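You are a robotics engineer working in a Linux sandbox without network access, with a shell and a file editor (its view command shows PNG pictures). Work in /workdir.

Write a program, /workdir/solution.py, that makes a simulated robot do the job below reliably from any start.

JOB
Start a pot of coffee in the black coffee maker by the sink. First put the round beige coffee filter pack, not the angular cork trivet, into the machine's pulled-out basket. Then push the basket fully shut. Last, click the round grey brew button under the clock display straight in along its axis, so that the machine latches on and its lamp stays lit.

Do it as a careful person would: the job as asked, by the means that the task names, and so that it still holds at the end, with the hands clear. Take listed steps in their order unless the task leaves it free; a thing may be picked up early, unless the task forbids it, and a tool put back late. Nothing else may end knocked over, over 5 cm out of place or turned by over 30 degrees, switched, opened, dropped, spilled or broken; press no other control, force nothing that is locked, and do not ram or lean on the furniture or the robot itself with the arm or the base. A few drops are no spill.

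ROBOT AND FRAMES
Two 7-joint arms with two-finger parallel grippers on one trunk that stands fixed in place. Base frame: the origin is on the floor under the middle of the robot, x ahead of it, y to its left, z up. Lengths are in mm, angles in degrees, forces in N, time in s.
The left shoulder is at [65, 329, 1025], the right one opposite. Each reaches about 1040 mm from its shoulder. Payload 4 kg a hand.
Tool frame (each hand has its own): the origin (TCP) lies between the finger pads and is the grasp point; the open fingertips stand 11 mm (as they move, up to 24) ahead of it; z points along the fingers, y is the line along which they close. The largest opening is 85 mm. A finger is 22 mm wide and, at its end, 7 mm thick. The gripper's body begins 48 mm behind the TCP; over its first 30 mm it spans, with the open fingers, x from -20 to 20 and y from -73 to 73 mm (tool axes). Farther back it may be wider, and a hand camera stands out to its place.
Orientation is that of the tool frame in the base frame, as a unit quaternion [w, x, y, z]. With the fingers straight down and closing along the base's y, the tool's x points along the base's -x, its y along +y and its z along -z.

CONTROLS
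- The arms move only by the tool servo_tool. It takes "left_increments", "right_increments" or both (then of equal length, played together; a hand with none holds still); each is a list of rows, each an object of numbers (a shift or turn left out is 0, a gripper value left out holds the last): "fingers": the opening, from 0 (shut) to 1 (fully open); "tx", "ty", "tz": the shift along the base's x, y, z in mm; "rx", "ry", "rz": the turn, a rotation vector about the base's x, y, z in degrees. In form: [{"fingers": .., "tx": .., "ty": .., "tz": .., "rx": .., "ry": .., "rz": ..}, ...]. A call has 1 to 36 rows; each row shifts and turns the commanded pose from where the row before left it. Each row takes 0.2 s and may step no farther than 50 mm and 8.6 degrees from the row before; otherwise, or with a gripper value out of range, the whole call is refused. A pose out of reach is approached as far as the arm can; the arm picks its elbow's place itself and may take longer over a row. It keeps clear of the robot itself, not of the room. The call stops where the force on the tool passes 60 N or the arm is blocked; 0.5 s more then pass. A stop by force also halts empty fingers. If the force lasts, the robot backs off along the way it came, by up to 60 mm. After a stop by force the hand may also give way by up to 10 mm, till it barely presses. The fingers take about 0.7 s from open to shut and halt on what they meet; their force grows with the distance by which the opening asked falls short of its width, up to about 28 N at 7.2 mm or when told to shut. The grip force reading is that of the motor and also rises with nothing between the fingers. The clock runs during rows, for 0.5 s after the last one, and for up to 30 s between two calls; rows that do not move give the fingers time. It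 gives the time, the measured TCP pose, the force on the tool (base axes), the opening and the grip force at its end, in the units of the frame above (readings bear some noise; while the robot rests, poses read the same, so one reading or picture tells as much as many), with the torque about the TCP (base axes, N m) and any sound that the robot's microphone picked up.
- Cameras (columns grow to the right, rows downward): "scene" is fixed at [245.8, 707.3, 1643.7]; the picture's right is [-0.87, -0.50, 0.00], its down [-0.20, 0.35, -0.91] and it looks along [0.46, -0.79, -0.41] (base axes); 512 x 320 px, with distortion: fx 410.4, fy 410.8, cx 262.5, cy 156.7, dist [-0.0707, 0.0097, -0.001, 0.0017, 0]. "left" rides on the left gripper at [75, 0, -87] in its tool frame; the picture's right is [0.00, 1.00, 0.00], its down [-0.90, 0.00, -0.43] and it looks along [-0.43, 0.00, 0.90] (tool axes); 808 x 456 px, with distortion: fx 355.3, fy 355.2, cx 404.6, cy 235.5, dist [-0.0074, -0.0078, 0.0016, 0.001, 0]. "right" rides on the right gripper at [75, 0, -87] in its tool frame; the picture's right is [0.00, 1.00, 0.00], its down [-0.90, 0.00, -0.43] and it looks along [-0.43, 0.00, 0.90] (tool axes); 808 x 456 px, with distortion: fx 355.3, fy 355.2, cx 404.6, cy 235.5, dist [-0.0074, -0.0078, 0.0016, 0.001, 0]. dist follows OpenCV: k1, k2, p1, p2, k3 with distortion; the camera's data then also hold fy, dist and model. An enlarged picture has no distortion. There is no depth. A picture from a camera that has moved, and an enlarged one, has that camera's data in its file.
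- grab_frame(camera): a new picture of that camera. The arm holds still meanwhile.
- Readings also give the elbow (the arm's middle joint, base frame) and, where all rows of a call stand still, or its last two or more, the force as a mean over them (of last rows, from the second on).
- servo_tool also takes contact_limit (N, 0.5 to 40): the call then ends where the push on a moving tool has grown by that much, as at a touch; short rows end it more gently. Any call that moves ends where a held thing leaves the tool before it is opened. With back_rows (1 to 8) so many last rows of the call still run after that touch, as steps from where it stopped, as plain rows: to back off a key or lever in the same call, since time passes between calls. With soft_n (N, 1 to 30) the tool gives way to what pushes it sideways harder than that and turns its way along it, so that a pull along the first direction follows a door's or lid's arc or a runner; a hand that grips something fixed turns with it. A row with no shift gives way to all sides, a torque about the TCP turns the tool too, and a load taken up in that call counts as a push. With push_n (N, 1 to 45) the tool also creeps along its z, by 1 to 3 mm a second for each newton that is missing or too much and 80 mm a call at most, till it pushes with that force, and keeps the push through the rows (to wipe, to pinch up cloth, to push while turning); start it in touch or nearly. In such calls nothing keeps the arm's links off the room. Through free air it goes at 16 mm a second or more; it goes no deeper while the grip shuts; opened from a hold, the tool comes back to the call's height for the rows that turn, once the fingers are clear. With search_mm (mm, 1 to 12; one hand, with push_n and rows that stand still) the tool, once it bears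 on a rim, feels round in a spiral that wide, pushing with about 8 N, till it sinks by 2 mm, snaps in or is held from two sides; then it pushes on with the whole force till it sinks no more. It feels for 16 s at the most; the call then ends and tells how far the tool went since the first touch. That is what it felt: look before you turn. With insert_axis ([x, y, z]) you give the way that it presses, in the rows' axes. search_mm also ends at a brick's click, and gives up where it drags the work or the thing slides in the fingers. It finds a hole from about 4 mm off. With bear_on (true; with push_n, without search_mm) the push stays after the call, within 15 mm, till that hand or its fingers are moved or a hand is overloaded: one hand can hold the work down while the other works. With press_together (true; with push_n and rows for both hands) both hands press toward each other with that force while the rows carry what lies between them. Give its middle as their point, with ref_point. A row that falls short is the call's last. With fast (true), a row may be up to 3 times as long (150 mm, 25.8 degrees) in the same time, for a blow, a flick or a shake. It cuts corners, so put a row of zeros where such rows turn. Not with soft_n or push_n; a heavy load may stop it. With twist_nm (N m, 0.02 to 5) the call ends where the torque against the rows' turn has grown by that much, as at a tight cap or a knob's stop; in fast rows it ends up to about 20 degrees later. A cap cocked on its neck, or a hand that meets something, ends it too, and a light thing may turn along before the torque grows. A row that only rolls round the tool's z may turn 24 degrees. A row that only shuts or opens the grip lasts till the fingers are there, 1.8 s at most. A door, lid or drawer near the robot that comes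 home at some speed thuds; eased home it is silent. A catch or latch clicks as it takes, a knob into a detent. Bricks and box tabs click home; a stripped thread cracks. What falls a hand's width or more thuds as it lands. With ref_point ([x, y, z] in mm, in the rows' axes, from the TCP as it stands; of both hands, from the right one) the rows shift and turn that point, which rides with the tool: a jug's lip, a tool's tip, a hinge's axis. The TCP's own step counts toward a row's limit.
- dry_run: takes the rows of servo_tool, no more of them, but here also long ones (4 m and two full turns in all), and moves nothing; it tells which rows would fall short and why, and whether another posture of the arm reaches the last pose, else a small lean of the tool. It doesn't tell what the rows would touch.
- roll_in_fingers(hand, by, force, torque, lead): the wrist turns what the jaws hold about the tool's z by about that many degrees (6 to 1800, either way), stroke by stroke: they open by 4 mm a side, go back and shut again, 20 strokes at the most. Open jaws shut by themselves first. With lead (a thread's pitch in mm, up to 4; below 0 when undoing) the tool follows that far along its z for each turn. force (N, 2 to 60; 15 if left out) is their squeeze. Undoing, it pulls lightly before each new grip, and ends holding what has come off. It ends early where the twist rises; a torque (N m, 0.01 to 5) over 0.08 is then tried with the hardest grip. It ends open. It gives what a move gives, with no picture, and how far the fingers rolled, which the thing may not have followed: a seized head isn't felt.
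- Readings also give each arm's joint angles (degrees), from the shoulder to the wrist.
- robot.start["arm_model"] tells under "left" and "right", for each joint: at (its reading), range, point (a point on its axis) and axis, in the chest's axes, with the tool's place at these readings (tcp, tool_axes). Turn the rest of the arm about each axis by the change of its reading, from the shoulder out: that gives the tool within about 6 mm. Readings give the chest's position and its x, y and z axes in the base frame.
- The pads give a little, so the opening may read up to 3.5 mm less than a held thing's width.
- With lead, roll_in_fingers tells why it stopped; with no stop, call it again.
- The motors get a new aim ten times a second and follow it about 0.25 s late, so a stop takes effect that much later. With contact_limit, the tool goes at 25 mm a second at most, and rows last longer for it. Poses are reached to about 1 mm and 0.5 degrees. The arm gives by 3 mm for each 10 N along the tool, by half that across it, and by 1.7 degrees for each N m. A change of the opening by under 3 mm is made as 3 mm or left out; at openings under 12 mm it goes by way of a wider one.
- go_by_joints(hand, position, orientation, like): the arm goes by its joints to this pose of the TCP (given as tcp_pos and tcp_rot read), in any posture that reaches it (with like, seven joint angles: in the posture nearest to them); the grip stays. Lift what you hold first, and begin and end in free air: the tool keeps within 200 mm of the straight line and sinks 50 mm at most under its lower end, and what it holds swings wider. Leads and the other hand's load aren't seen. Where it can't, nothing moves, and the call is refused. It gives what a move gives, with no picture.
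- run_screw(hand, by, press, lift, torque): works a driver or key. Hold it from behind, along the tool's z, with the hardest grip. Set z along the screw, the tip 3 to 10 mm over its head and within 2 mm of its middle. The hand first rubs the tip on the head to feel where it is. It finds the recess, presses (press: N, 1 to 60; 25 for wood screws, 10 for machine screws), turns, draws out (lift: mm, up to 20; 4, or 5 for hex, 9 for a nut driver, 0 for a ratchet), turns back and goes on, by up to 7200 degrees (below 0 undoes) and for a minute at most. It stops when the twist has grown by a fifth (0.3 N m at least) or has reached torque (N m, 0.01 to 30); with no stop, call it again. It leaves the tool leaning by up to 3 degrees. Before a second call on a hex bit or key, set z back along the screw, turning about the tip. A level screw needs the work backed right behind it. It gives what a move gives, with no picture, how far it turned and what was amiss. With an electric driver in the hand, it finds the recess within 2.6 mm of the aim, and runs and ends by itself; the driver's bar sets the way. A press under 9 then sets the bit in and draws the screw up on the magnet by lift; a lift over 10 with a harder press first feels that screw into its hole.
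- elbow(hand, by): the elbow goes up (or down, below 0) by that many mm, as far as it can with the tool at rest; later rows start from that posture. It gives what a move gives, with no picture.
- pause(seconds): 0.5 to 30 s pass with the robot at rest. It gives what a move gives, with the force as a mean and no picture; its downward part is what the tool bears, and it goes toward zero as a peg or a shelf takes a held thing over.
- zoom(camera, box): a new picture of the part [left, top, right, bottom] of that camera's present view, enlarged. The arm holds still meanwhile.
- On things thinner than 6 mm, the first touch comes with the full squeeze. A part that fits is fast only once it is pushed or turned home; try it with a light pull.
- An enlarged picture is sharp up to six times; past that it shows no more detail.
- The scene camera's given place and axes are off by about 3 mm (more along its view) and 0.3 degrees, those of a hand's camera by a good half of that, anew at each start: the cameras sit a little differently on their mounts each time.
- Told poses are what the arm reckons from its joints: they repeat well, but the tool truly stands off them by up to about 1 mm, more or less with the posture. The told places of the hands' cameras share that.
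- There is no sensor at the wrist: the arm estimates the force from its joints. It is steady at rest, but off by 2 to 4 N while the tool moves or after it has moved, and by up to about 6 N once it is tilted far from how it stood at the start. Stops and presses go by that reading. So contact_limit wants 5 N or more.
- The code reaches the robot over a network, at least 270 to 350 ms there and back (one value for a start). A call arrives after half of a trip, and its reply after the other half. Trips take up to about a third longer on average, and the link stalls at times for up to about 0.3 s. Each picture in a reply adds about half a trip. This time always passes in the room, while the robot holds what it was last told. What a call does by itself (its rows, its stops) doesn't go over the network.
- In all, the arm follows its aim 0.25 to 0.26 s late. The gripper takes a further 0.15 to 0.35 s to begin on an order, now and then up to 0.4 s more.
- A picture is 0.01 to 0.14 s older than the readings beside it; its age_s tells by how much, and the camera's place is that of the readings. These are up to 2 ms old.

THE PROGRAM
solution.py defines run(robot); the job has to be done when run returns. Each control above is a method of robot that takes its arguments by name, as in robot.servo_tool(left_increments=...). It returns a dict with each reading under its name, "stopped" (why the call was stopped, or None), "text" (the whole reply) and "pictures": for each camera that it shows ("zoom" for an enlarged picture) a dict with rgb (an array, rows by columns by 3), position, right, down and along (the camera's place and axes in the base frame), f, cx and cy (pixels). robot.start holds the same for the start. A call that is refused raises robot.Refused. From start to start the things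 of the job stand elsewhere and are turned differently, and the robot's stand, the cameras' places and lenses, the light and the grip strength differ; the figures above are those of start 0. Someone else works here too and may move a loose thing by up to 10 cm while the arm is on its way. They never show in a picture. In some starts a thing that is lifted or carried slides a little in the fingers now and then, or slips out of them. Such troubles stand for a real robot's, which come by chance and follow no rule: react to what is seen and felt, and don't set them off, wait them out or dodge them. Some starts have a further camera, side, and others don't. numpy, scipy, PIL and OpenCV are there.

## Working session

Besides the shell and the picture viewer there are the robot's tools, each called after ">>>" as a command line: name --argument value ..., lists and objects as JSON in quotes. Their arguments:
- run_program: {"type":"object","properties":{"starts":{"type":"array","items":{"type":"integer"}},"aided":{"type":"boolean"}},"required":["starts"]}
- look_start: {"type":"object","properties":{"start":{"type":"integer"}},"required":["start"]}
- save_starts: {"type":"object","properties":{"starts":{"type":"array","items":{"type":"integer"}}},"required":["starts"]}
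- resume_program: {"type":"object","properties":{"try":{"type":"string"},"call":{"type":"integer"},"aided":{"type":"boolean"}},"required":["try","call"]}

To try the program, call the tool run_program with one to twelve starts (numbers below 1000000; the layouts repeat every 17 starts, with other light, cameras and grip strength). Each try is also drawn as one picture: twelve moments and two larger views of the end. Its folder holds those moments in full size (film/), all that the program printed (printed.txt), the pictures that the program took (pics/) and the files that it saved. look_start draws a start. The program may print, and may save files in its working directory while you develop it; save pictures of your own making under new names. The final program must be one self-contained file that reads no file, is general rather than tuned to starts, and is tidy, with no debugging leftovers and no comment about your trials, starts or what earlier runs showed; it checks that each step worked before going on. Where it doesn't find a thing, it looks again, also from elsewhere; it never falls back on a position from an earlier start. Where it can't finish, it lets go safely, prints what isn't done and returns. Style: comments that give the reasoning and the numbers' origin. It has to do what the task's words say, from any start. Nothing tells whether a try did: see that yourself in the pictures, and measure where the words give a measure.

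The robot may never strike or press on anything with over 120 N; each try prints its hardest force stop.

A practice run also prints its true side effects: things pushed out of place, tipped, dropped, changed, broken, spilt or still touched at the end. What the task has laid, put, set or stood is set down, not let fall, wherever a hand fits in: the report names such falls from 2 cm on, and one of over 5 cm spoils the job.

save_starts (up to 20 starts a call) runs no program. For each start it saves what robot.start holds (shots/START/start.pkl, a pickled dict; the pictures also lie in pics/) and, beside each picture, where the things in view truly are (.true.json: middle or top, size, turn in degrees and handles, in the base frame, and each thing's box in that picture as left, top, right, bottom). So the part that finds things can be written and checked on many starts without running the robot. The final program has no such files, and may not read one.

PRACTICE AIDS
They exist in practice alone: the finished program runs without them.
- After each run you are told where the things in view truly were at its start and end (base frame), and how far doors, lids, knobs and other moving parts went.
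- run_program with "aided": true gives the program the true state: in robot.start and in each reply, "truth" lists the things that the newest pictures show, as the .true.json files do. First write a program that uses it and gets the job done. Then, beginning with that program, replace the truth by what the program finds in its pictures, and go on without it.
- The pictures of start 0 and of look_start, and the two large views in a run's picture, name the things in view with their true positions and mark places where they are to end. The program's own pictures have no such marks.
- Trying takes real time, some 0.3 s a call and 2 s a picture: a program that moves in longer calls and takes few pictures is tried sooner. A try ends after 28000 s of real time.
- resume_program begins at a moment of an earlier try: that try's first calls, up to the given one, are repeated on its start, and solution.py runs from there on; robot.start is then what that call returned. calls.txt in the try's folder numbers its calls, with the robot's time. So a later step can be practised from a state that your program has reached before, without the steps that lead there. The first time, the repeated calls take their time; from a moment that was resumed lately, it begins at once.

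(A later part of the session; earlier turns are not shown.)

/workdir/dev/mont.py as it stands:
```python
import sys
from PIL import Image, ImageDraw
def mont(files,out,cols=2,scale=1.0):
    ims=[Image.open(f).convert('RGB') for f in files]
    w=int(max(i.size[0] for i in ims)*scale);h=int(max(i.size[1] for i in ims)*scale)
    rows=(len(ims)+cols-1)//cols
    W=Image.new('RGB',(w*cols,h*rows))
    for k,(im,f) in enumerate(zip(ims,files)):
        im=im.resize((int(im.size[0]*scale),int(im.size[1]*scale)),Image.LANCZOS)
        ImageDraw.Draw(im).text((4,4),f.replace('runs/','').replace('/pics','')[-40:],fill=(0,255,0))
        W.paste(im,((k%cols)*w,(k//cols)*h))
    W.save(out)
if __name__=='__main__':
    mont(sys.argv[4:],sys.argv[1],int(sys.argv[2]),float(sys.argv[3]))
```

```bash
cd /workdir && md5sum solution.py dev/final.py && python dev/mont.py dev/lamps032.png 4 0.5 $(for d in runs/032_*; do ls $d/pics/*_left.png | tail -1; done) && ls runs | tail -14
```

```text
991bdda70ed825f5f6f84cca3b3d4431  solution.py
991bdda70ed825f5f6f84cca3b3d4431  dev/final.py
031_start3
031_start5
032_start170000
032_start187001
032_start204002
032_start221003
032_start238004
032_start255005
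032_start272006
032_start289007
032_start306008
032_start323009
032_start340010
032_start357011
```

View /workdir/dev/lamps032.png

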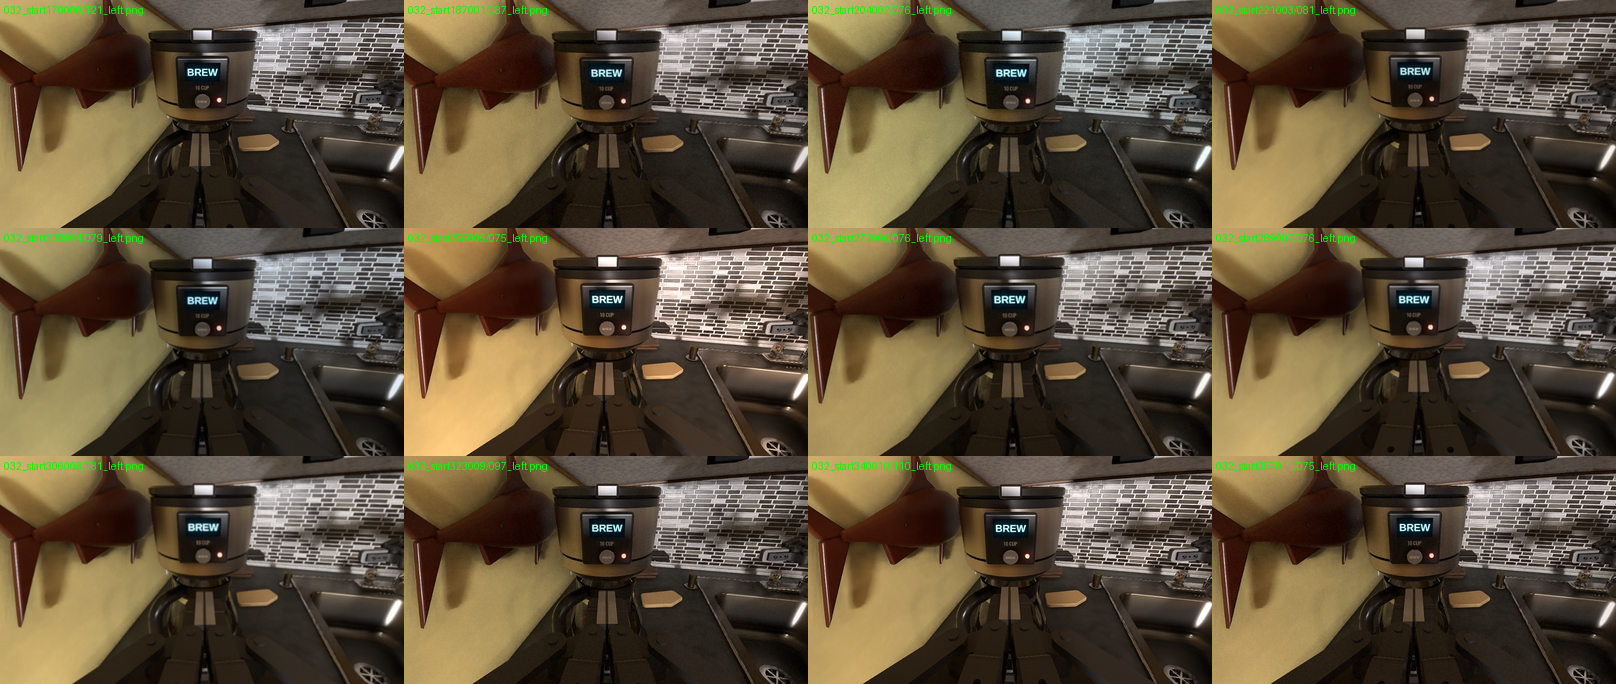

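```bash
cd /workdir && cat runs/032_start323009/printed.txt; echo ----; ls runs/032_start323009 runs/032_start323009/pics | head -80; echo ----; cut -c1-220 runs/032_start323009/calls.txt | sed -n 1,60p; python -c "
for s in [374012,391013,408014,425015,442016,459012,476013,493014,510015,527016,544009,561000]: print(s,s%17)"
```

```text
Trying again: a finger met something on its way round the pack.
The pack is in the basket, the basket is shut and the lamp is lit.
----
runs/032_start323009:
calls.txt
film
film.png
pics
printed.txt
solution.py

runs/032_start323009/pics:
000_left.json
000_left.png
000_right.json
000_right.png
000_scene.json
000_scene.png
004_left.json
004_left.png
006_left.json
006_left.png
009_left.json
009_left.png
011_left.json
011_left.png
017_right.json
017_right.png
020_right.json
020_right.png
022_right.json
022_right.png
030_left.json
030_left.png
036_right.json
036_right.png
039_right.json
039_right.png
041_right.json
041_right.png
044_right.json
044_right.png
058_right.json
058_right.png
062_right.json
062_right.png
073_right.json
073_right.png
086_left.json
086_left.png
095_left.json
095_left.png
097_left.json
097_left.png
----
1 9.2 s go_by_joints
2 10.2 s servo_tool
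3 10.5 s grab_frame
4 13.3 s servo_tool
5 13.6 s grab_frame
6 15.9 s servo_tool
7 16.2 s grab_frame
8 18.6 s servo_tool
9 18.9 s grab_frame
10 21.2 s servo_tool
11 31.1 s go_by_joints
12 32.2 s servo_tool
13 32.5 s grab_frame
14 36.4 s servo_tool
15 36.7 s grab_frame
16 41.0 s servo_tool
17 41.3 s grab_frame
18 43.5 s servo_tool
19 45.4 s servo_tool
20 46.8 s servo_tool
21 47.8 s servo_tool
22 49.8 s servo_tool
23 50.1 s grab_frame
24 52.1 s servo_tool
25 54.7 s servo_tool
26 55.8 s go_by_joints
27 56.9 s servo_tool
28 57.1 s grab_frame
29 61.1 s servo_tool
30 61.4 s grab_frame
31 65.7 s servo_tool
32 66.0 s grab_frame
33 69.4 s servo_tool
34 69.7 s grab_frame
35 72.4 s servo_tool
36 73.9 s servo_tool
37 75.7 s servo_tool
38 77.7 s servo_tool
39 79.9 s servo_tool
40 82.1 s servo_tool
41 84.4 s servo_tool
42 86.4 s servo_tool
43 88.6 s servo_tool
44 90.4 s servo_tool
45 90.7 s grab_frame
46 93.2 s servo_tool
47 96.4 s servo_tool
48 96.7 s grab_frame
49 100.0 s servo_tool
50 103.2 s servo_tool
51 107.4 s servo_tool
52 109.4 s servo_tool
53 111.4 s servo_tool
54 114.0 s servo_tool
55 115.4 s servo_tool
56 115.7 s grab_frame
57 118.4 s servo_tool
58 120.1 s go_by_joints
59 123.1 s servo_tool
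60 126.1 s servo_tool
374012 12
391013 13
408014 14
425015 15
442016 16
459012 12
476013 13
493014 14
510015 15
527016 16
544009 9
561000 0
```

>>> run_program --starts '[374012,391013,408014,425015,442016,459012,476013,493014,510015,527016,544009,561000]'

```text
start 374012: the program ran to its end; ended at 156 s after 69 calls; force stops 0; side effects: none; picture: runs/033_start374012/film.png
truly, at the start (base frame, mm): coffee filter pack middle [795.0, -130.0, 930.0], turned 39.0 degrees; inside of the coffee filter basket top [869.0, -138.0, 1124.0], turned -123.0 degrees; coffee filter basket middle [865.0, -144.0, 1131.0], slid to 140.0 (shut 0.0, open 140.0); tap spout middle [744.0, -624.0, 1002.0], turned to 0.0 degrees (shut 0.0, open 80.0); toilet door middle [608.0, 615.0, 896.0], turned to 0.0 degrees (shut 0.0, open 100.0)
truly, at the end (base frame, mm): coffee filter pack middle [946.0, -20.0, 1133.0], turned 53.0 degrees; coffee filter basket middle [941.0, -27.0, 1131.0], slid to 0.0 (shut 0.0, open 140.0); brew button middle [868.0, 30.0, 1169.0], slid to -0.0 (shut 0.0, open 3.0); cork trivet middle [1002.0, -267.0, 926.0], turned -110.0 degrees; coffee maker lid middle [943.0, -21.0, 1243.0], turned to 0.0 degrees (shut 0.0, open 130.0); coffee maker middle [973.0, -38.0, 1078.0], turned -123.0 degrees; coffee carafe middle [937.0, 6.0, 1029.0], turned -73.0 degrees; tap spout middle [744.0, -624.0, 1002.0], turned to 0.0 degrees (shut 0.0, open 80.0); hot tap middle [832.0, -667.0, 969.0], turned to 0.0 degrees (shut 0.0, open 120.0)
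truly, parts that move: coffee filter basket slides from 0 (shut) to 140 (open) mm: 140 at the start, -0 to 140 on the way, 0 at the end; tap spout turns from 0 (shut) to 80 (open) degrees: 0 at the start, 0 to 0 on the way, 0 at the end; toilet door turns from 0 (shut) to 100 (open) degrees: 0 at the start, 0 to 0 on the way, 0 at the end; brew button slides from 0 (shut) to 3 (open) mm: -0 at the start, -0 to 2.6 on the way, -0 at the end; coffee maker lid turns from 0 (shut) to 130 (open) degrees: 0 at the start, 0 to 0 on the way, 0 at the end; top sink drawer slides from 0 (shut) to 352 (open) mm: 0 at the start, 0 to 0 on the way, 0 at the end; hot tap turns from 0 (shut) to 120 (open) degrees: 0 at the start, 0 to 0 on the way, 0 at the end
Trying again: the pack is no longer where it was.
The pack is in the basket, the basket is shut and the lamp is lit.

start 391013: the program ran to its end; ended at 132 s after 58 calls; force stops 0; side effects: none; picture: runs/033_start391013/film.png
truly, at the start (base frame, mm): coffee filter pack middle [731.0, -110.0, 931.0], turned 138.0 degrees; inside of the coffee filter basket top [834.0, -173.0, 1124.0], turned -123.0 degrees; coffee filter basket middle [829.0, -179.0, 1131.0], slid to 140.0 (shut 0.0, open 140.0); brew button middle [832.0, -5.0, 1169.0], slid to -0.0 (shut 0.0, open 3.0); toilet door middle [573.0, 580.0, 896.0], turned to 0.0 degrees (shut 0.0, open 100.0); tap spout middle [708.0, -660.0, 1002.0], turned to 0.0 degrees (shut 0.0, open 80.0)
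truly, at the end (base frame, mm): coffee filter pack middle [912.0, -54.0, 1133.0], turned 138.0 degrees; coffee filter basket middle [906.0, -62.0, 1131.0], slid to 0.0 (shut 0.0, open 140.0); brew button middle [832.0, -5.0, 1169.0], slid to -0.0 (shut 0.0, open 3.0); cork trivet middle [966.0, -302.0, 926.0], turned -110.0 degrees; coffee maker lid middle [907.0, -56.0, 1243.0], turned to 0.0 degrees (shut 0.0, open 130.0); coffee maker middle [938.0, -74.0, 1078.0], turned -123.0 degrees; coffee carafe middle [902.0, -29.0, 1029.0], turned -73.0 degrees; tap spout middle [708.0, -660.0, 1002.0], turned to 0.0 degrees (shut 0.0, open 80.0); hot tap middle [797.0, -702.0, 969.0], turned to 0.0 degrees (shut 0.0, open 120.0)
truly, parts that move: coffee filter basket slides from 0 (shut) to 140 (open) mm: 140 at the start, -0 to 140 on the way, 0 at the end; brew button slides from 0 (shut) to 3 (open) mm: -0 at the start, -0 to 2.2 on the way, -0 at the end; toilet door turns from 0 (shut) to 100 (open) degrees: 0 at the start, 0 to 0 on the way, 0 at the end; tap spout turns from 0 (shut) to 80 (open) degrees: 0 at the start, 0 to 0 on the way, 0 at the end; coffee maker lid turns from 0 (shut) to 130 (open) degrees: 0 at the start, 0 to 0 on the way, 0 at the end; top sink drawer slides from 0 (shut) to 352 (open) mm: 0 at the start, 0 to 0 on the way, 0 at the end; hot tap turns from 0 (shut) to 120 (open) degrees: 0 at the start, 0 to 0 on the way, 0 at the end
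The pack is in the basket, the basket is shut and the lamp is lit.

start 408014: the program ran to its end; ended at 146 s after 64 calls; force stops 0; side effects: none; picture: runs/033_start408014/film.png
truly, at the start (base frame, mm): coffee filter pack middle [675.0, -96.0, 931.0], turned -28.0 degrees; coffee filter basket middle [794.0, -144.0, 1131.0], slid to 140.0 (shut 0.0, open 140.0); brew button middle [797.0, 30.0, 1169.0], slid to -0.0 (shut 0.0, open 3.0); toilet door middle [537.0, 615.0, 896.0], turned to 0.0 degrees (shut 0.0, open 100.0)
truly, at the end (base frame, mm): coffee filter pack middle [882.0, -21.0, 1133.0], turned -28.0 degrees; coffee filter basket middle [870.0, -27.0, 1131.0], slid to 0.0 (shut 0.0, open 140.0); brew button middle [797.0, 30.0, 1169.0], slid to -0.0 (shut 0.0, open 3.0); cork trivet middle [931.0, -267.0, 926.0], turned -110.0 degrees; coffee maker lid middle [872.0, -21.0, 1243.0], turned to 0.0 degrees (shut 0.0, open 130.0); coffee maker middle [903.0, -38.0, 1078.0], turned -123.0 degrees; coffee carafe middle [866.0, 6.0, 1029.0], turned -73.0 degrees; tap spout middle [673.0, -624.0, 1002.0], turned to 0.0 degrees (shut 0.0, open 80.0); hot tap middle [762.0, -667.0, 969.0], turned to 0.0 degrees (shut 0.0, open 120.0)
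truly, parts that move: coffee filter basket slides from 0 (shut) to 140 (open) mm: 140 at the start, -0 to 140 on the way, 0 at the end; brew button slides from 0 (shut) to 3 (open) mm: -0 at the start, -0 to 2.4 on the way, -0 at the end; toilet door turns from 0 (shut) to 100 (open) degrees: 0 at the start, 0 to 0 on the way, 0 at the end; coffee maker lid turns from 0 (shut) to 130 (open) degrees: 0 at the start, 0 to 0 on the way, 0 at the end; tap spout turns from 0 (shut) to 80 (open) degrees: 0 at the start, 0 to 0 on the way, 0 at the end; top sink drawer slides from 0 (shut) to 352 (open) mm: 0 at the start, 0 to 0 on the way, 0 at the end; hot tap turns from 0 (shut) to 120 (open) degrees: 0 at the start, 0 to 0 on the way, 0 at the end
The pack is in the basket, the basket is shut and the lamp is lit.

start 425015: the program ran to its end; ended at 150 s after 61 calls; force stops 0; side effects: none; picture: runs/033_start425015/film.png
truly, at the start (base frame, mm): coffee filter pack middle [835.0, -244.0, 930.0], turned -76.0 degrees; coffee filter basket middle [865.0, -144.0, 1131.0], slid to 140.0 (shut 0.0, open 140.0); brew button middle [868.0, 30.0, 1169.0], slid to -0.0 (shut 0.0, open 3.0); toilet door middle [608.0, 615.0, 896.0], turned to 0.0 degrees (shut 0.0, open 100.0)
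truly, at the end (base frame, mm): coffee filter pack middle [947.0, -21.0, 1133.0], turned -75.0 degrees; coffee filter basket middle [941.0, -26.0, 1131.0], slid to 0.0 (shut 0.0, open 140.0); brew button middle [868.0, 31.0, 1169.0], slid to -0.0 (shut 0.0, open 3.0); cork trivet middle [1002.0, -267.0, 926.0], turned -110.0 degrees; coffee maker lid middle [943.0, -21.0, 1243.0], turned to 0.0 degrees (shut 0.0, open 130.0); coffee maker middle [973.0, -38.0, 1078.0], turned -123.0 degrees; coffee carafe middle [937.0, 6.0, 1029.0], turned -73.0 degrees; tap spout middle [744.0, -624.0, 1002.0], turned to 0.0 degrees (shut 0.0, open 80.0); hot tap middle [832.0, -667.0, 969.0], turned to 0.0 degrees (shut 0.0, open 120.0)
truly, parts that move: coffee filter basket slides from 0 (shut) to 140 (open) mm: 140 at the start, -0 to 140 on the way, 0 at the end; brew button slides from 0 (shut) to 3 (open) mm: -0 at the start, -0 to 2.1 on the way, -0 at the end; toilet door turns from 0 (shut) to 100 (open) degrees: 0 at the start, 0 to 0 on the way, 0 at the end; coffee maker lid turns from 0 (shut) to 130 (open) degrees: 0 at the start, 0 to 0 on the way, 0 at the end; top sink drawer slides from 0 (shut) to 352 (open) mm: 0 at the start, 0 to 0 on the way, 0 at the end; tap spout turns from 0 (shut) to 80 (open) degrees: 0 at the start, 0 to 0 on the way, 0 at the end; hot tap turns from 0 (shut) to 120 (open) degrees: 0 at the start, 0 to 0 on the way, 0 at the end
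The pack is in the basket, the basket is shut and the lamp is lit.

start 442016: the program ran to its end; ended at 143 s after 62 calls; force stops 0; side effects: none; picture: runs/033_start442016/film.png
truly, at the start (base frame, mm): coffee filter pack middle [762.0, -148.0, 930.0], turned 74.0 degrees; inside of the coffee filter basket top [834.0, -102.0, 1124.0], turned -123.0 degrees; coffee filter basket middle [829.0, -109.0, 1131.0], slid to 140.0 (shut 0.0, open 140.0); tap spout middle [708.0, -589.0, 1002.0], turned to 0.0 degrees (shut 0.0, open 80.0); toilet door middle [573.0, 651.0, 896.0], turned to 0.0 degrees (shut 0.0, open 100.0)
truly, at the end (base frame, mm): coffee filter pack middle [908.0, 11.0, 1133.0], turned 75.0 degrees; coffee filter basket middle [906.0, 9.0, 1131.0], slid to 0.0 (shut 0.0, open 140.0); brew button middle [832.0, 66.0, 1169.0], slid to -0.0 (shut 0.0, open 3.0); cork trivet middle [966.0, -232.0, 926.0], turned -110.0 degrees; coffee maker lid middle [907.0, 14.0, 1243.0], turned to 0.0 degrees (shut 0.0, open 130.0); coffee maker middle [938.0, -3.0, 1078.0], turned -123.0 degrees; coffee carafe middle [902.0, 42.0, 1029.0], turned -73.0 degrees; tap spout middle [708.0, -589.0, 1002.0], turned to 0.0 degrees (shut 0.0, open 80.0); hot tap middle [797.0, -631.0, 969.0], turned to 0.0 degrees (shut 0.0, open 120.0)
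truly, parts that move: coffee filter basket slides from 0 (shut) to 140 (open) mm: 140 at the start, -0 to 140 on the way, 0 at the end; tap spout turns from 0 (shut) to 80 (open) degrees: 0 at the start, 0 to 0 on the way, 0 at the end; toilet door turns from 0 (shut) to 100 (open) degrees: 0 at the start, 0 to 0 on the way, 0 at the end; coffee maker lid turns from 0 (shut) to 130 (open) degrees: 0 at the start, 0 to 0 on the way, 0 at the end; brew button slides from 0 (shut) to 3 (open) mm: -0 at the start, -0 to 2.9 on the way, -0 at the end; hot tap turns from 0 (shut) to 120 (open) degrees: 0 at the start, 0 to 0 on the way, 0 at the end; top sink drawer slides from 0 (shut) to 352 (open) mm: 0 at the start, 0 to 0 on the way, 0 at the end
The pack is in the basket, the basket is shut and the lamp is lit.

start 459012: the program ran to its end; ended at 148 s after 62 calls; force stops 0; side effects: none; picture: runs/033_start459012/film.png
truly, at the start (base frame, mm): coffee filter pack middle [795.0, -130.0, 930.0], turned 39.0 degrees; inside of the coffee filter basket top [869.0, -138.0, 1124.0], turned -123.0 degrees; coffee filter basket middle [865.0, -144.0, 1131.0], slid to 140.0 (shut 0.0, open 140.0); brew button middle [868.0, 30.0, 1169.0], slid to -0.0 (shut 0.0, open 3.0); toilet door middle [608.0, 615.0, 896.0], turned to 0.0 degrees (shut 0.0, open 100.0)
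truly, at the end (base frame, mm): coffee filter pack middle [948.0, -17.0, 1133.0], turned 40.0 degrees; coffee filter basket middle [941.0, -27.0, 1131.0], slid to 0.0 (shut 0.0, open 140.0); brew button middle [868.0, 30.0, 1169.0], slid to -0.0 (shut 0.0, open 3.0); coffee maker lid middle [943.0, -21.0, 1243.0], turned to 0.0 degrees (shut 0.0, open 130.0); cork trivet middle [1002.0, -267.0, 926.0], turned -110.0 degrees; coffee maker middle [973.0, -38.0, 1078.0], turned -123.0 degrees; coffee carafe middle [937.0, 6.0, 1029.0], turned -73.0 degrees; tap spout middle [744.0, -624.0, 1002.0], turned to 0.0 degrees (shut 0.0, open 80.0); hot tap middle [832.0, -667.0, 969.0], turned to 0.0 degrees (shut 0.0, open 120.0)
truly, parts that move: coffee filter basket slides from 0 (shut) to 140 (open) mm: 140 at the start, -0 to 140 on the way, 0 at the end; brew button slides from 0 (shut) to 3 (open) mm: -0 at the start, -0 to 2.6 on the way, -0 at the end; toilet door turns from 0 (shut) to 100 (open) degrees: 0 at the start, 0 to 0 on the way, 0 at the end; coffee maker lid turns from 0 (shut) to 130 (open) degrees: 0 at the start, 0 to 0 on the way, 0 at the end; top sink drawer slides from 0 (shut) to 352 (open) mm: 0 at the start, 0 to 0 on the way, 0 at the end; tap spout turns from 0 (shut) to 80 (open) degrees: 0 at the start, 0 to 0 on the way, 0 at the end; hot tap turns from 0 (shut) to 120 (open) degrees: 0 at the start, 0 to 0 on the way, 0 at the end
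The pack is in the basket, the basket is shut and the lamp is lit.

start 476013: the program ran to its end; ended at 137 s after 58 calls; force stops 0; side effects: none; picture: runs/033_start476013/film.png
truly, at the start (base frame, mm): coffee filter pack middle [731.0, -110.0, 931.0], turned 138.0 degrees; coffee filter basket middle [829.0, -179.0, 1131.0], slid to 140.0 (shut 0.0, open 140.0); brew button middle [832.0, -5.0, 1169.0], slid to -0.0 (shut 0.0, open 3.0); toilet door middle [573.0, 580.0, 896.0], turned to 0.0 degrees (shut 0.0, open 100.0)
truly, at the end (base frame, mm): coffee filter pack middle [911.0, -55.0, 1133.0], turned 139.0 degrees; coffee filter basket middle [906.0, -62.0, 1131.0], slid to 0.0 (shut 0.0, open 140.0); brew button middle [832.0, -5.0, 1169.0], slid to -0.0 (shut 0.0, open 3.0); cork trivet middle [966.0, -302.0, 926.0], turned -110.0 degrees; coffee maker lid middle [907.0, -56.0, 1243.0], turned to 0.0 degrees (shut 0.0, open 130.0); coffee maker middle [938.0, -74.0, 1078.0], turned -123.0 degrees; coffee carafe middle [902.0, -29.0, 1029.0], turned -73.0 degrees; tap spout middle [708.0, -660.0, 1002.0], turned to 0.0 degrees (shut 0.0, open 80.0); hot tap middle [797.0, -702.0, 969.0], turned to 0.0 degrees (shut 0.0, open 120.0)
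truly, parts that move: coffee filter basket slides from 0 (shut) to 140 (open) mm: 140 at the start, -0 to 140 on the way, 0 at the end; brew button slides from 0 (shut) to 3 (open) mm: -0 at the start, -0 to 2.6 on the way, -0 at the end; toilet door turns from 0 (shut) to 100 (open) degrees: 0 at the start, 0 to 0 on the way, 0 at the end; coffee maker lid turns from 0 (shut) to 130 (open) degrees: 0 at the start, 0 to 0 on the way, 0 at the end; top sink drawer slides from 0 (shut) to 352 (open) mm: 0 at the start, 0 to 0 on the way, 0 at the end; tap spout turns from 0 (shut) to 80 (open) degrees: 0 at the start, 0 to 0 on the way, 0 at the end; hot tap turns from 0 (shut) to 120 (open) degrees: 0 at the start, 0 to 0 on the way, 0 at the end
The pack is in the basket, the basket is shut and the lamp is lit.

start 493014: the program ran to its end; ended at 147 s after 62 calls; force stops 0; side effects: none; picture: runs/033_start493014/film.png
truly, at the start (base frame, mm): coffee filter pack middle [675.0, -96.0, 931.0], turned -28.0 degrees; inside of the coffee filter basket top [798.0, -138.0, 1124.0], turned -123.0 degrees; coffee filter basket middle [794.0, -144.0, 1131.0], slid to 140.0 (shut 0.0, open 140.0); brew button middle [797.0, 30.0, 1169.0], slid to -0.0 (shut 0.0, open 3.0); tap spout middle [673.0, -624.0, 1002.0], turned to 0.0 degrees (shut 0.0, open 80.0); toilet door middle [537.0, 615.0, 896.0], turned to 0.0 degrees (shut 0.0, open 100.0)
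truly, at the end (base frame, mm): coffee filter pack middle [878.0, -18.0, 1133.0], turned -30.0 degrees; coffee filter basket middle [870.0, -27.0, 1131.0], slid to 0.0 (shut 0.0, open 140.0); brew button middle [797.0, 30.0, 1169.0], slid to -0.0 (shut 0.0, open 3.0); cork trivet middle [931.0, -267.0, 926.0], turned -110.0 degrees; coffee maker lid middle [872.0, -21.0, 1243.0], turned to 0.0 degrees (shut 0.0, open 130.0); coffee maker middle [903.0, -38.0, 1078.0], turned -123.0 degrees; coffee carafe middle [866.0, 6.0, 1029.0], turned -73.0 degrees; tap spout middle [673.0, -624.0, 1002.0], turned to 0.0 degrees (shut 0.0, open 80.0); hot tap middle [762.0, -667.0, 969.0], turned to 0.0 degrees (shut 0.0, open 120.0)
truly, parts that move: coffee filter basket slides from 0 (shut) to 140 (open) mm: 140 at the start, -0 to 140 on the way, 0 at the end; brew button slides from 0 (shut) to 3 (open) mm: -0 at the start, -0 to 2.4 on the way, -0 at the end; tap spout turns from 0 (shut) to 80 (open) degrees: 0 at the start, 0 to 0 on the way, 0 at the end; toilet door turns from 0 (shut) to 100 (open) degrees: 0 at the start, 0 to 0 on the way, 0 at the end; coffee maker lid turns from 0 (shut) to 130 (open) degrees: 0 at the start, 0 to 0 on the way, 0 at the end; top sink drawer slides from 0 (shut) to 352 (open) mm: 0 at the start, 0 to 0 on the way, 0 at the end; hot tap turns from 0 (shut) to 120 (open) degrees: 0 at the start, 0 to 0 on the way, 0 at the end
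The pack is in the basket, the basket is shut and the lamp is lit.

start 510015: the program ran to its end; ended at 146 s after 60 calls; force stops 0; side effects: none; picture: runs/033_start510015/film.png
truly, at the start (base frame, mm): coffee filter pack middle [835.0, -244.0, 930.0], turned -76.0 degrees; coffee filter basket middle [865.0, -144.0, 1131.0], slid to 140.0 (shut 0.0, open 140.0); brew button middle [868.0, 30.0, 1169.0], slid to -0.0 (shut 0.0, open 3.0); toilet door middle [608.0, 615.0, 896.0], turned to 0.0 degrees (shut 0.0, open 100.0)
truly, at the end (base frame, mm): coffee filter pack middle [944.0, -20.0, 1133.0], turned -76.0 degrees; coffee filter basket middle [941.0, -27.0, 1131.0], slid to 0.0 (shut 0.0, open 140.0); brew button middle [868.0, 30.0, 1169.0], slid to -0.0 (shut 0.0, open 3.0); cork trivet middle [1002.0, -267.0, 926.0], turned -110.0 degrees; coffee maker lid middle [943.0, -21.0, 1243.0], turned to 0.0 degrees (shut 0.0, open 130.0); coffee maker middle [973.0, -38.0, 1078.0], turned -123.0 degrees; coffee carafe middle [937.0, 6.0, 1029.0], turned -73.0 degrees; tap spout middle [744.0, -624.0, 1002.0], turned to 0.0 degrees (shut 0.0, open 80.0); hot tap middle [832.0, -667.0, 969.0], turned to 0.0 degrees (shut 0.0, open 120.0)
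truly, parts that move: coffee filter basket slides from 0 (shut) to 140 (open) mm: 140 at the start, -0 to 140 on the way, 0 at the end; brew button slides from 0 (shut) to 3 (open) mm: -0 at the start, -0 to 2.2 on the way, -0 at the end; toilet door turns from 0 (shut) to 100 (open) degrees: 0 at the start, 0 to 0 on the way, 0 at the end; coffee maker lid turns from 0 (shut) to 130 (open) degrees: 0 at the start, 0 to 0 on the way, 0 at the end; top sink drawer slides from 0 (shut) to 352 (open) mm: 0 at the start, 0 to 0 on the way, 0 at the end; tap spout turns from 0 (shut) to 80 (open) degrees: 0 at the start, 0 to 0 on the way, 0 at the end; hot tap turns from 0 (shut) to 120 (open) degrees: 0 at the start, 0 to 0 on the way, 0 at the end
The pack is in the basket, the basket is shut and the lamp is lit.

start 527016: the program ran to its end; ended at 184 s after 89 calls; force stops 0; side effects: none; picture: runs/033_start527016/film.png
truly, at the start (base frame, mm): coffee filter pack middle [762.0, -148.0, 930.0], turned 74.0 degrees; coffee filter basket middle [829.0, -109.0, 1131.0], slid to 140.0 (shut 0.0, open 140.0); brew button middle [832.0, 66.0, 1169.0], slid to -0.0 (shut 0.0, open 3.0); tap spout middle [708.0, -589.0, 1002.0], turned to 0.0 degrees (shut 0.0, open 80.0); toilet door middle [573.0, 651.0, 896.0], turned to 0.0 degrees (shut 0.0, open 100.0)
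truly, at the end (base frame, mm): coffee filter pack middle [910.0, 16.0, 1133.0], turned 89.0 degrees; coffee filter basket middle [906.0, 9.0, 1131.0], slid to 0.0 (shut 0.0, open 140.0); brew button middle [832.0, 66.0, 1169.0], slid to -0.0 (shut 0.0, open 3.0); cork trivet middle [966.0, -232.0, 926.0], turned -110.0 degrees; coffee maker lid middle [907.0, 15.0, 1243.0], turned to 0.0 degrees (shut 0.0, open 130.0); coffee maker middle [938.0, -3.0, 1078.0], turned -123.0 degrees; coffee carafe middle [902.0, 42.0, 1029.0], turned -73.0 degrees; tap spout middle [708.0, -589.0, 1002.0], turned to 0.0 degrees (shut 0.0, open 80.0); hot tap middle [797.0, -631.0, 969.0], turned to 0.0 degrees (shut 0.0, open 120.0)
truly, parts that move: coffee filter basket slides from 0 (shut) to 140 (open) mm: 140 at the start, -0 to 140 on the way, 0 at the end; brew button slides from 0 (shut) to 3 (open) mm: -0 at the start, -0 to 2 on the way, -0 at the end; tap spout turns from 0 (shut) to 80 (open) degrees: 0 at the start, 0 to 0 on the way, 0 at the end; toilet door turns from 0 (shut) to 100 (open) degrees: 0 at the start, 0 to 0 on the way, 0 at the end; coffee maker lid turns from 0 (shut) to 130 (open) degrees: 0 at the start, 0 to 0 on the way, 0 at the end; hot tap turns from 0 (shut) to 120 (open) degrees: 0 at the start, 0 to 0 on the way, 0 at the end; top sink drawer slides from 0 (shut) to 352 (open) mm: 0 at the start, 0 to 0 on the way, 0 at the end
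Trying again: the right hand did not get where it should (stopped in row 12 (right hand): the held thing left the tool; the commanded pose is now the measured one).
The pack is in the basket, the basket is shut and the lamp is lit.

start 544009: the program ran to its end; ended at 134 s after 58 calls; force stops 0; side effects: none; picture: runs/033_start544009/film.png
truly, at the start (base frame, mm): coffee filter pack middle [716.0, -128.0, 931.0], turned -44.0 degrees; inside of the coffee filter basket top [834.0, -173.0, 1124.0], turned -123.0 degrees; coffee filter basket middle [829.0, -179.0, 1131.0], slid to 140.0 (shut 0.0, open 140.0); toilet door middle [573.0, 580.0, 896.0], turned to 0.0 degrees (shut 0.0, open 100.0)
truly, at the end (base frame, mm): coffee filter pack middle [909.0, -57.0, 1133.0], turned -43.0 degrees; coffee filter basket middle [906.0, -62.0, 1131.0], slid to 0.0 (shut 0.0, open 140.0); brew button middle [832.0, -5.0, 1169.0], slid to -0.0 (shut 0.0, open 3.0); cork trivet middle [966.0, -302.0, 926.0], turned -110.0 degrees; coffee maker lid middle [908.0, -56.0, 1243.0], turned to 0.0 degrees (shut 0.0, open 130.0); coffee maker middle [938.0, -74.0, 1078.0], turned -123.0 degrees; coffee carafe middle [902.0, -29.0, 1029.0], turned -73.0 degrees; tap spout middle [708.0, -660.0, 1002.0], turned to 0.0 degrees (shut 0.0, open 80.0); hot tap middle [797.0, -702.0, 969.0], turned to 0.0 degrees (shut 0.0, open 120.0)
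truly, parts that move: coffee filter basket slides from 0 (shut) to 140 (open) mm: 140 at the start, -0 to 140 on the way, 0 at the end; toilet door turns from 0 (shut) to 100 (open) degrees: 0 at the start, 0 to 0 on the way, 0 at the end; brew button slides from 0 (shut) to 3 (open) mm: -0 at the start, -0 to 2.5 on the way, -0 at the end; coffee maker lid turns from 0 (shut) to 130 (open) degrees: 0 at the start, 0 to 0 on the way, 0 at the end; top sink drawer slides from 0 (shut) to 352 (open) mm: 0 at the start, 0 to 0 on the way, 0 at the end; tap spout turns from 0 (shut) to 80 (open) degrees: 0 at the start, 0 to 0 on the way, 0 at the end; hot tap turns from 0 (shut) to 120 (open) degrees: 0 at the start, 0 to 0 on the way, 0 at the end
The pack is in the basket, the basket is shut and the lamp is lit.

start 561000: the program ran to its end; ended at 137 s after 58 calls; force stops 0; side effects: none; picture: runs/033_start561000/film.png
truly, at the start (base frame, mm): coffee filter pack middle [687.0, -102.0, 931.0], turned 130.0 degrees; coffee filter basket middle [829.0, -109.0, 1131.0], slid to 140.0 (shut 0.0, open 140.0); tap spout middle [708.0, -589.0, 1002.0], turned to 0.0 degrees (shut 0.0, open 80.0); toilet door middle [573.0, 651.0, 896.0], turned to 0.0 degrees (shut 0.0, open 100.0)
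truly, at the end (base frame, mm): coffee filter pack middle [909.0, 16.0, 1133.0], turned 130.0 degrees; coffee filter basket middle [906.0, 9.0, 1131.0], slid to 0.0 (shut 0.0, open 140.0); brew button middle [832.0, 66.0, 1169.0], slid to -0.0 (shut 0.0, open 3.0); cork trivet middle [966.0, -232.0, 926.0], turned -110.0 degrees; coffee maker lid middle [907.0, 15.0, 1243.0], turned to 0.0 degrees (shut 0.0, open 130.0); coffee maker middle [938.0, -3.0, 1078.0], turned -123.0 degrees; coffee carafe middle [902.0, 42.0, 1029.0], turned -73.0 degrees; tap spout middle [708.0, -589.0, 1002.0], turned to 0.0 degrees (shut 0.0, open 80.0); hot tap middle [797.0, -631.0, 969.0], turned to 0.0 degrees (shut 0.0, open 120.0)
truly, parts that move: coffee filter basket slides from 0 (shut) to 140 (open) mm: 140 at the start, -0 to 140 on the way, 0 at the end; tap spout turns from 0 (shut) to 80 (open) degrees: 0 at the start, 0 to 0 on the way, 0 at the end; toilet door turns from 0 (shut) to 100 (open) degrees: 0 at the start, 0 to 0 on the way, 0 at the end; coffee maker lid turns from 0 (shut) to 130 (open) degrees: 0 at the start, 0 to 0 on the way, 0 at the end; brew button slides from 0 (shut) to 3 (open) mm: -0 at the start, -0 to 2.3 on the way, -0 at the end; hot tap turns from 0 (shut) to 120 (open) degrees: 0 at the start, 0 to 0 on the way, 0 at the end; top sink drawer slides from 0 (shut) to 352 (open) mm: 0 at the start, 0 to 0 on the way, 0 at the end
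The pack is in the basket, the basket is shut and the lamp is lit.
```

```bash
cd /workdir && python dev/mont.py dev/lamps033.png 4 0.5 $(for d in runs/033_*; do ls $d/pics/*_left.png | tail -1; done); cat runs/033_start527016/calls.txt | sed -n 10,70p | tr '\n' ';'; echo; ls runs/033_start527016/pics/*.png runs/033_start527016/film; python dev/mont.py dev/slip527016.png 4 0.5 runs/033_start527016/pics/*_right.png; python dev/mont.py dev/touch323009.png 4 0.5 runs/032_start323009/pics/0[1-6]*_right.png runs/032_start323009/pics/030_left.png
```

```text
10 20.7 s servo_tool;11 26.1 s go_by_joints;12 27.1 s servo_tool;13 27.5 s grab_frame;14 31.6 s servo_tool;15 31.9 s grab_frame;16 35.8 s servo_tool;17 36.1 s grab_frame;18 39.4 s servo_tool;19 39.7 s grab_frame;20 44.8 s servo_tool;21 46.2 s servo_tool;22 48.0 s servo_tool;23 49.9 s servo_tool;24 52.1 s servo_tool;25 54.1 s servo_tool;26 56.4 s servo_tool;27 58.2 s servo_tool;28 58.5 s grab_frame;29 61.2 s servo_tool;30 64.1 s servo_tool;31 66.3 s servo_tool;32 67.4 s servo_tool;33 69.2 s servo_tool;34 69.5 s grab_frame;35 71.5 s servo_tool;36 73.0 s servo_tool;37 73.3 s grab_frame;38 75.1 s servo_tool;39 75.4 s grab_frame;40 76.8 s servo_tool;41 79.1 s servo_tool;42 80.5 s go_by_joints;43 81.5 s servo_tool;44 81.8 s grab_frame;45 85.6 s servo_tool;46 85.9 s grab_frame;47 89.8 s servo_tool;48 90.2 s grab_frame;49 93.5 s servo_tool;50 93.8 s grab_frame;51 97.8 s servo_tool;52 99.3 s servo_tool;53 101.3 s servo_tool;54 103.1 s servo_tool;55 105.3 s servo_tool;56 107.1 s servo_tool;57 107.5 s grab_frame;58 109.1 s servo_tool;59 112.3 s servo_tool;60 112.7 s grab_frame;61 116.0 s servo_tool;62 119.4 s servo_tool;63 122.5 s servo_tool;64 124.4 s servo_tool;65 126.2 s servo_tool;66 128.6 s servo_tool;67 130.0 s servo_tool;68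 130.4 s grab_frame;69 133.0 s servo_tool;70 135.4 s go_by_joints;
runs/033_start527016/pics/000_left.png
runs/033_start527016/pics/000_right.png
runs/033_start527016/pics/000_scene.png
runs/033_start527016/pics/000_side.png
runs/033_start527016/pics/004_left.png
runs/033_start527016/pics/006_left.png
runs/033_start527016/pics/009_left.png
runs/033_start527016/pics/011_left.png
runs/033_start527016/pics/017_right.png
runs/033_start527016/pics/020_right.png
runs/033_start527016/pics/022_right.png
runs/033_start527016/pics/025_right.png
runs/033_start527016/pics/037_right.png
runs/033_start527016/pics/045_left.png
runs/033_start527016/pics/048_right.png
runs/033_start527016/pics/051_right.png
runs/033_start527016/pics/057_right.png
runs/033_start527016/pics/060_right.png
runs/033_start527016/pics/062_right.png
runs/033_start527016/pics/065_right.png
runs/033_start527016/pics/074_right.png
runs/033_start527016/pics/078_right.png
runs/033_start527016/pics/088_right.png
runs/033_start527016/pics/103_left.png
runs/033_start527016/pics/112_left.png
runs/033_start527016/pics/114_left.png

runs/033_start527016/film:
00_0s.png
01_15s.png
02_32s.png
03_45s.png
04_64s.png
05_75s.png
06_94s.png
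07_105s.png
08_126s.png
09_141s.png
10_168s.png
11_184s.png
```

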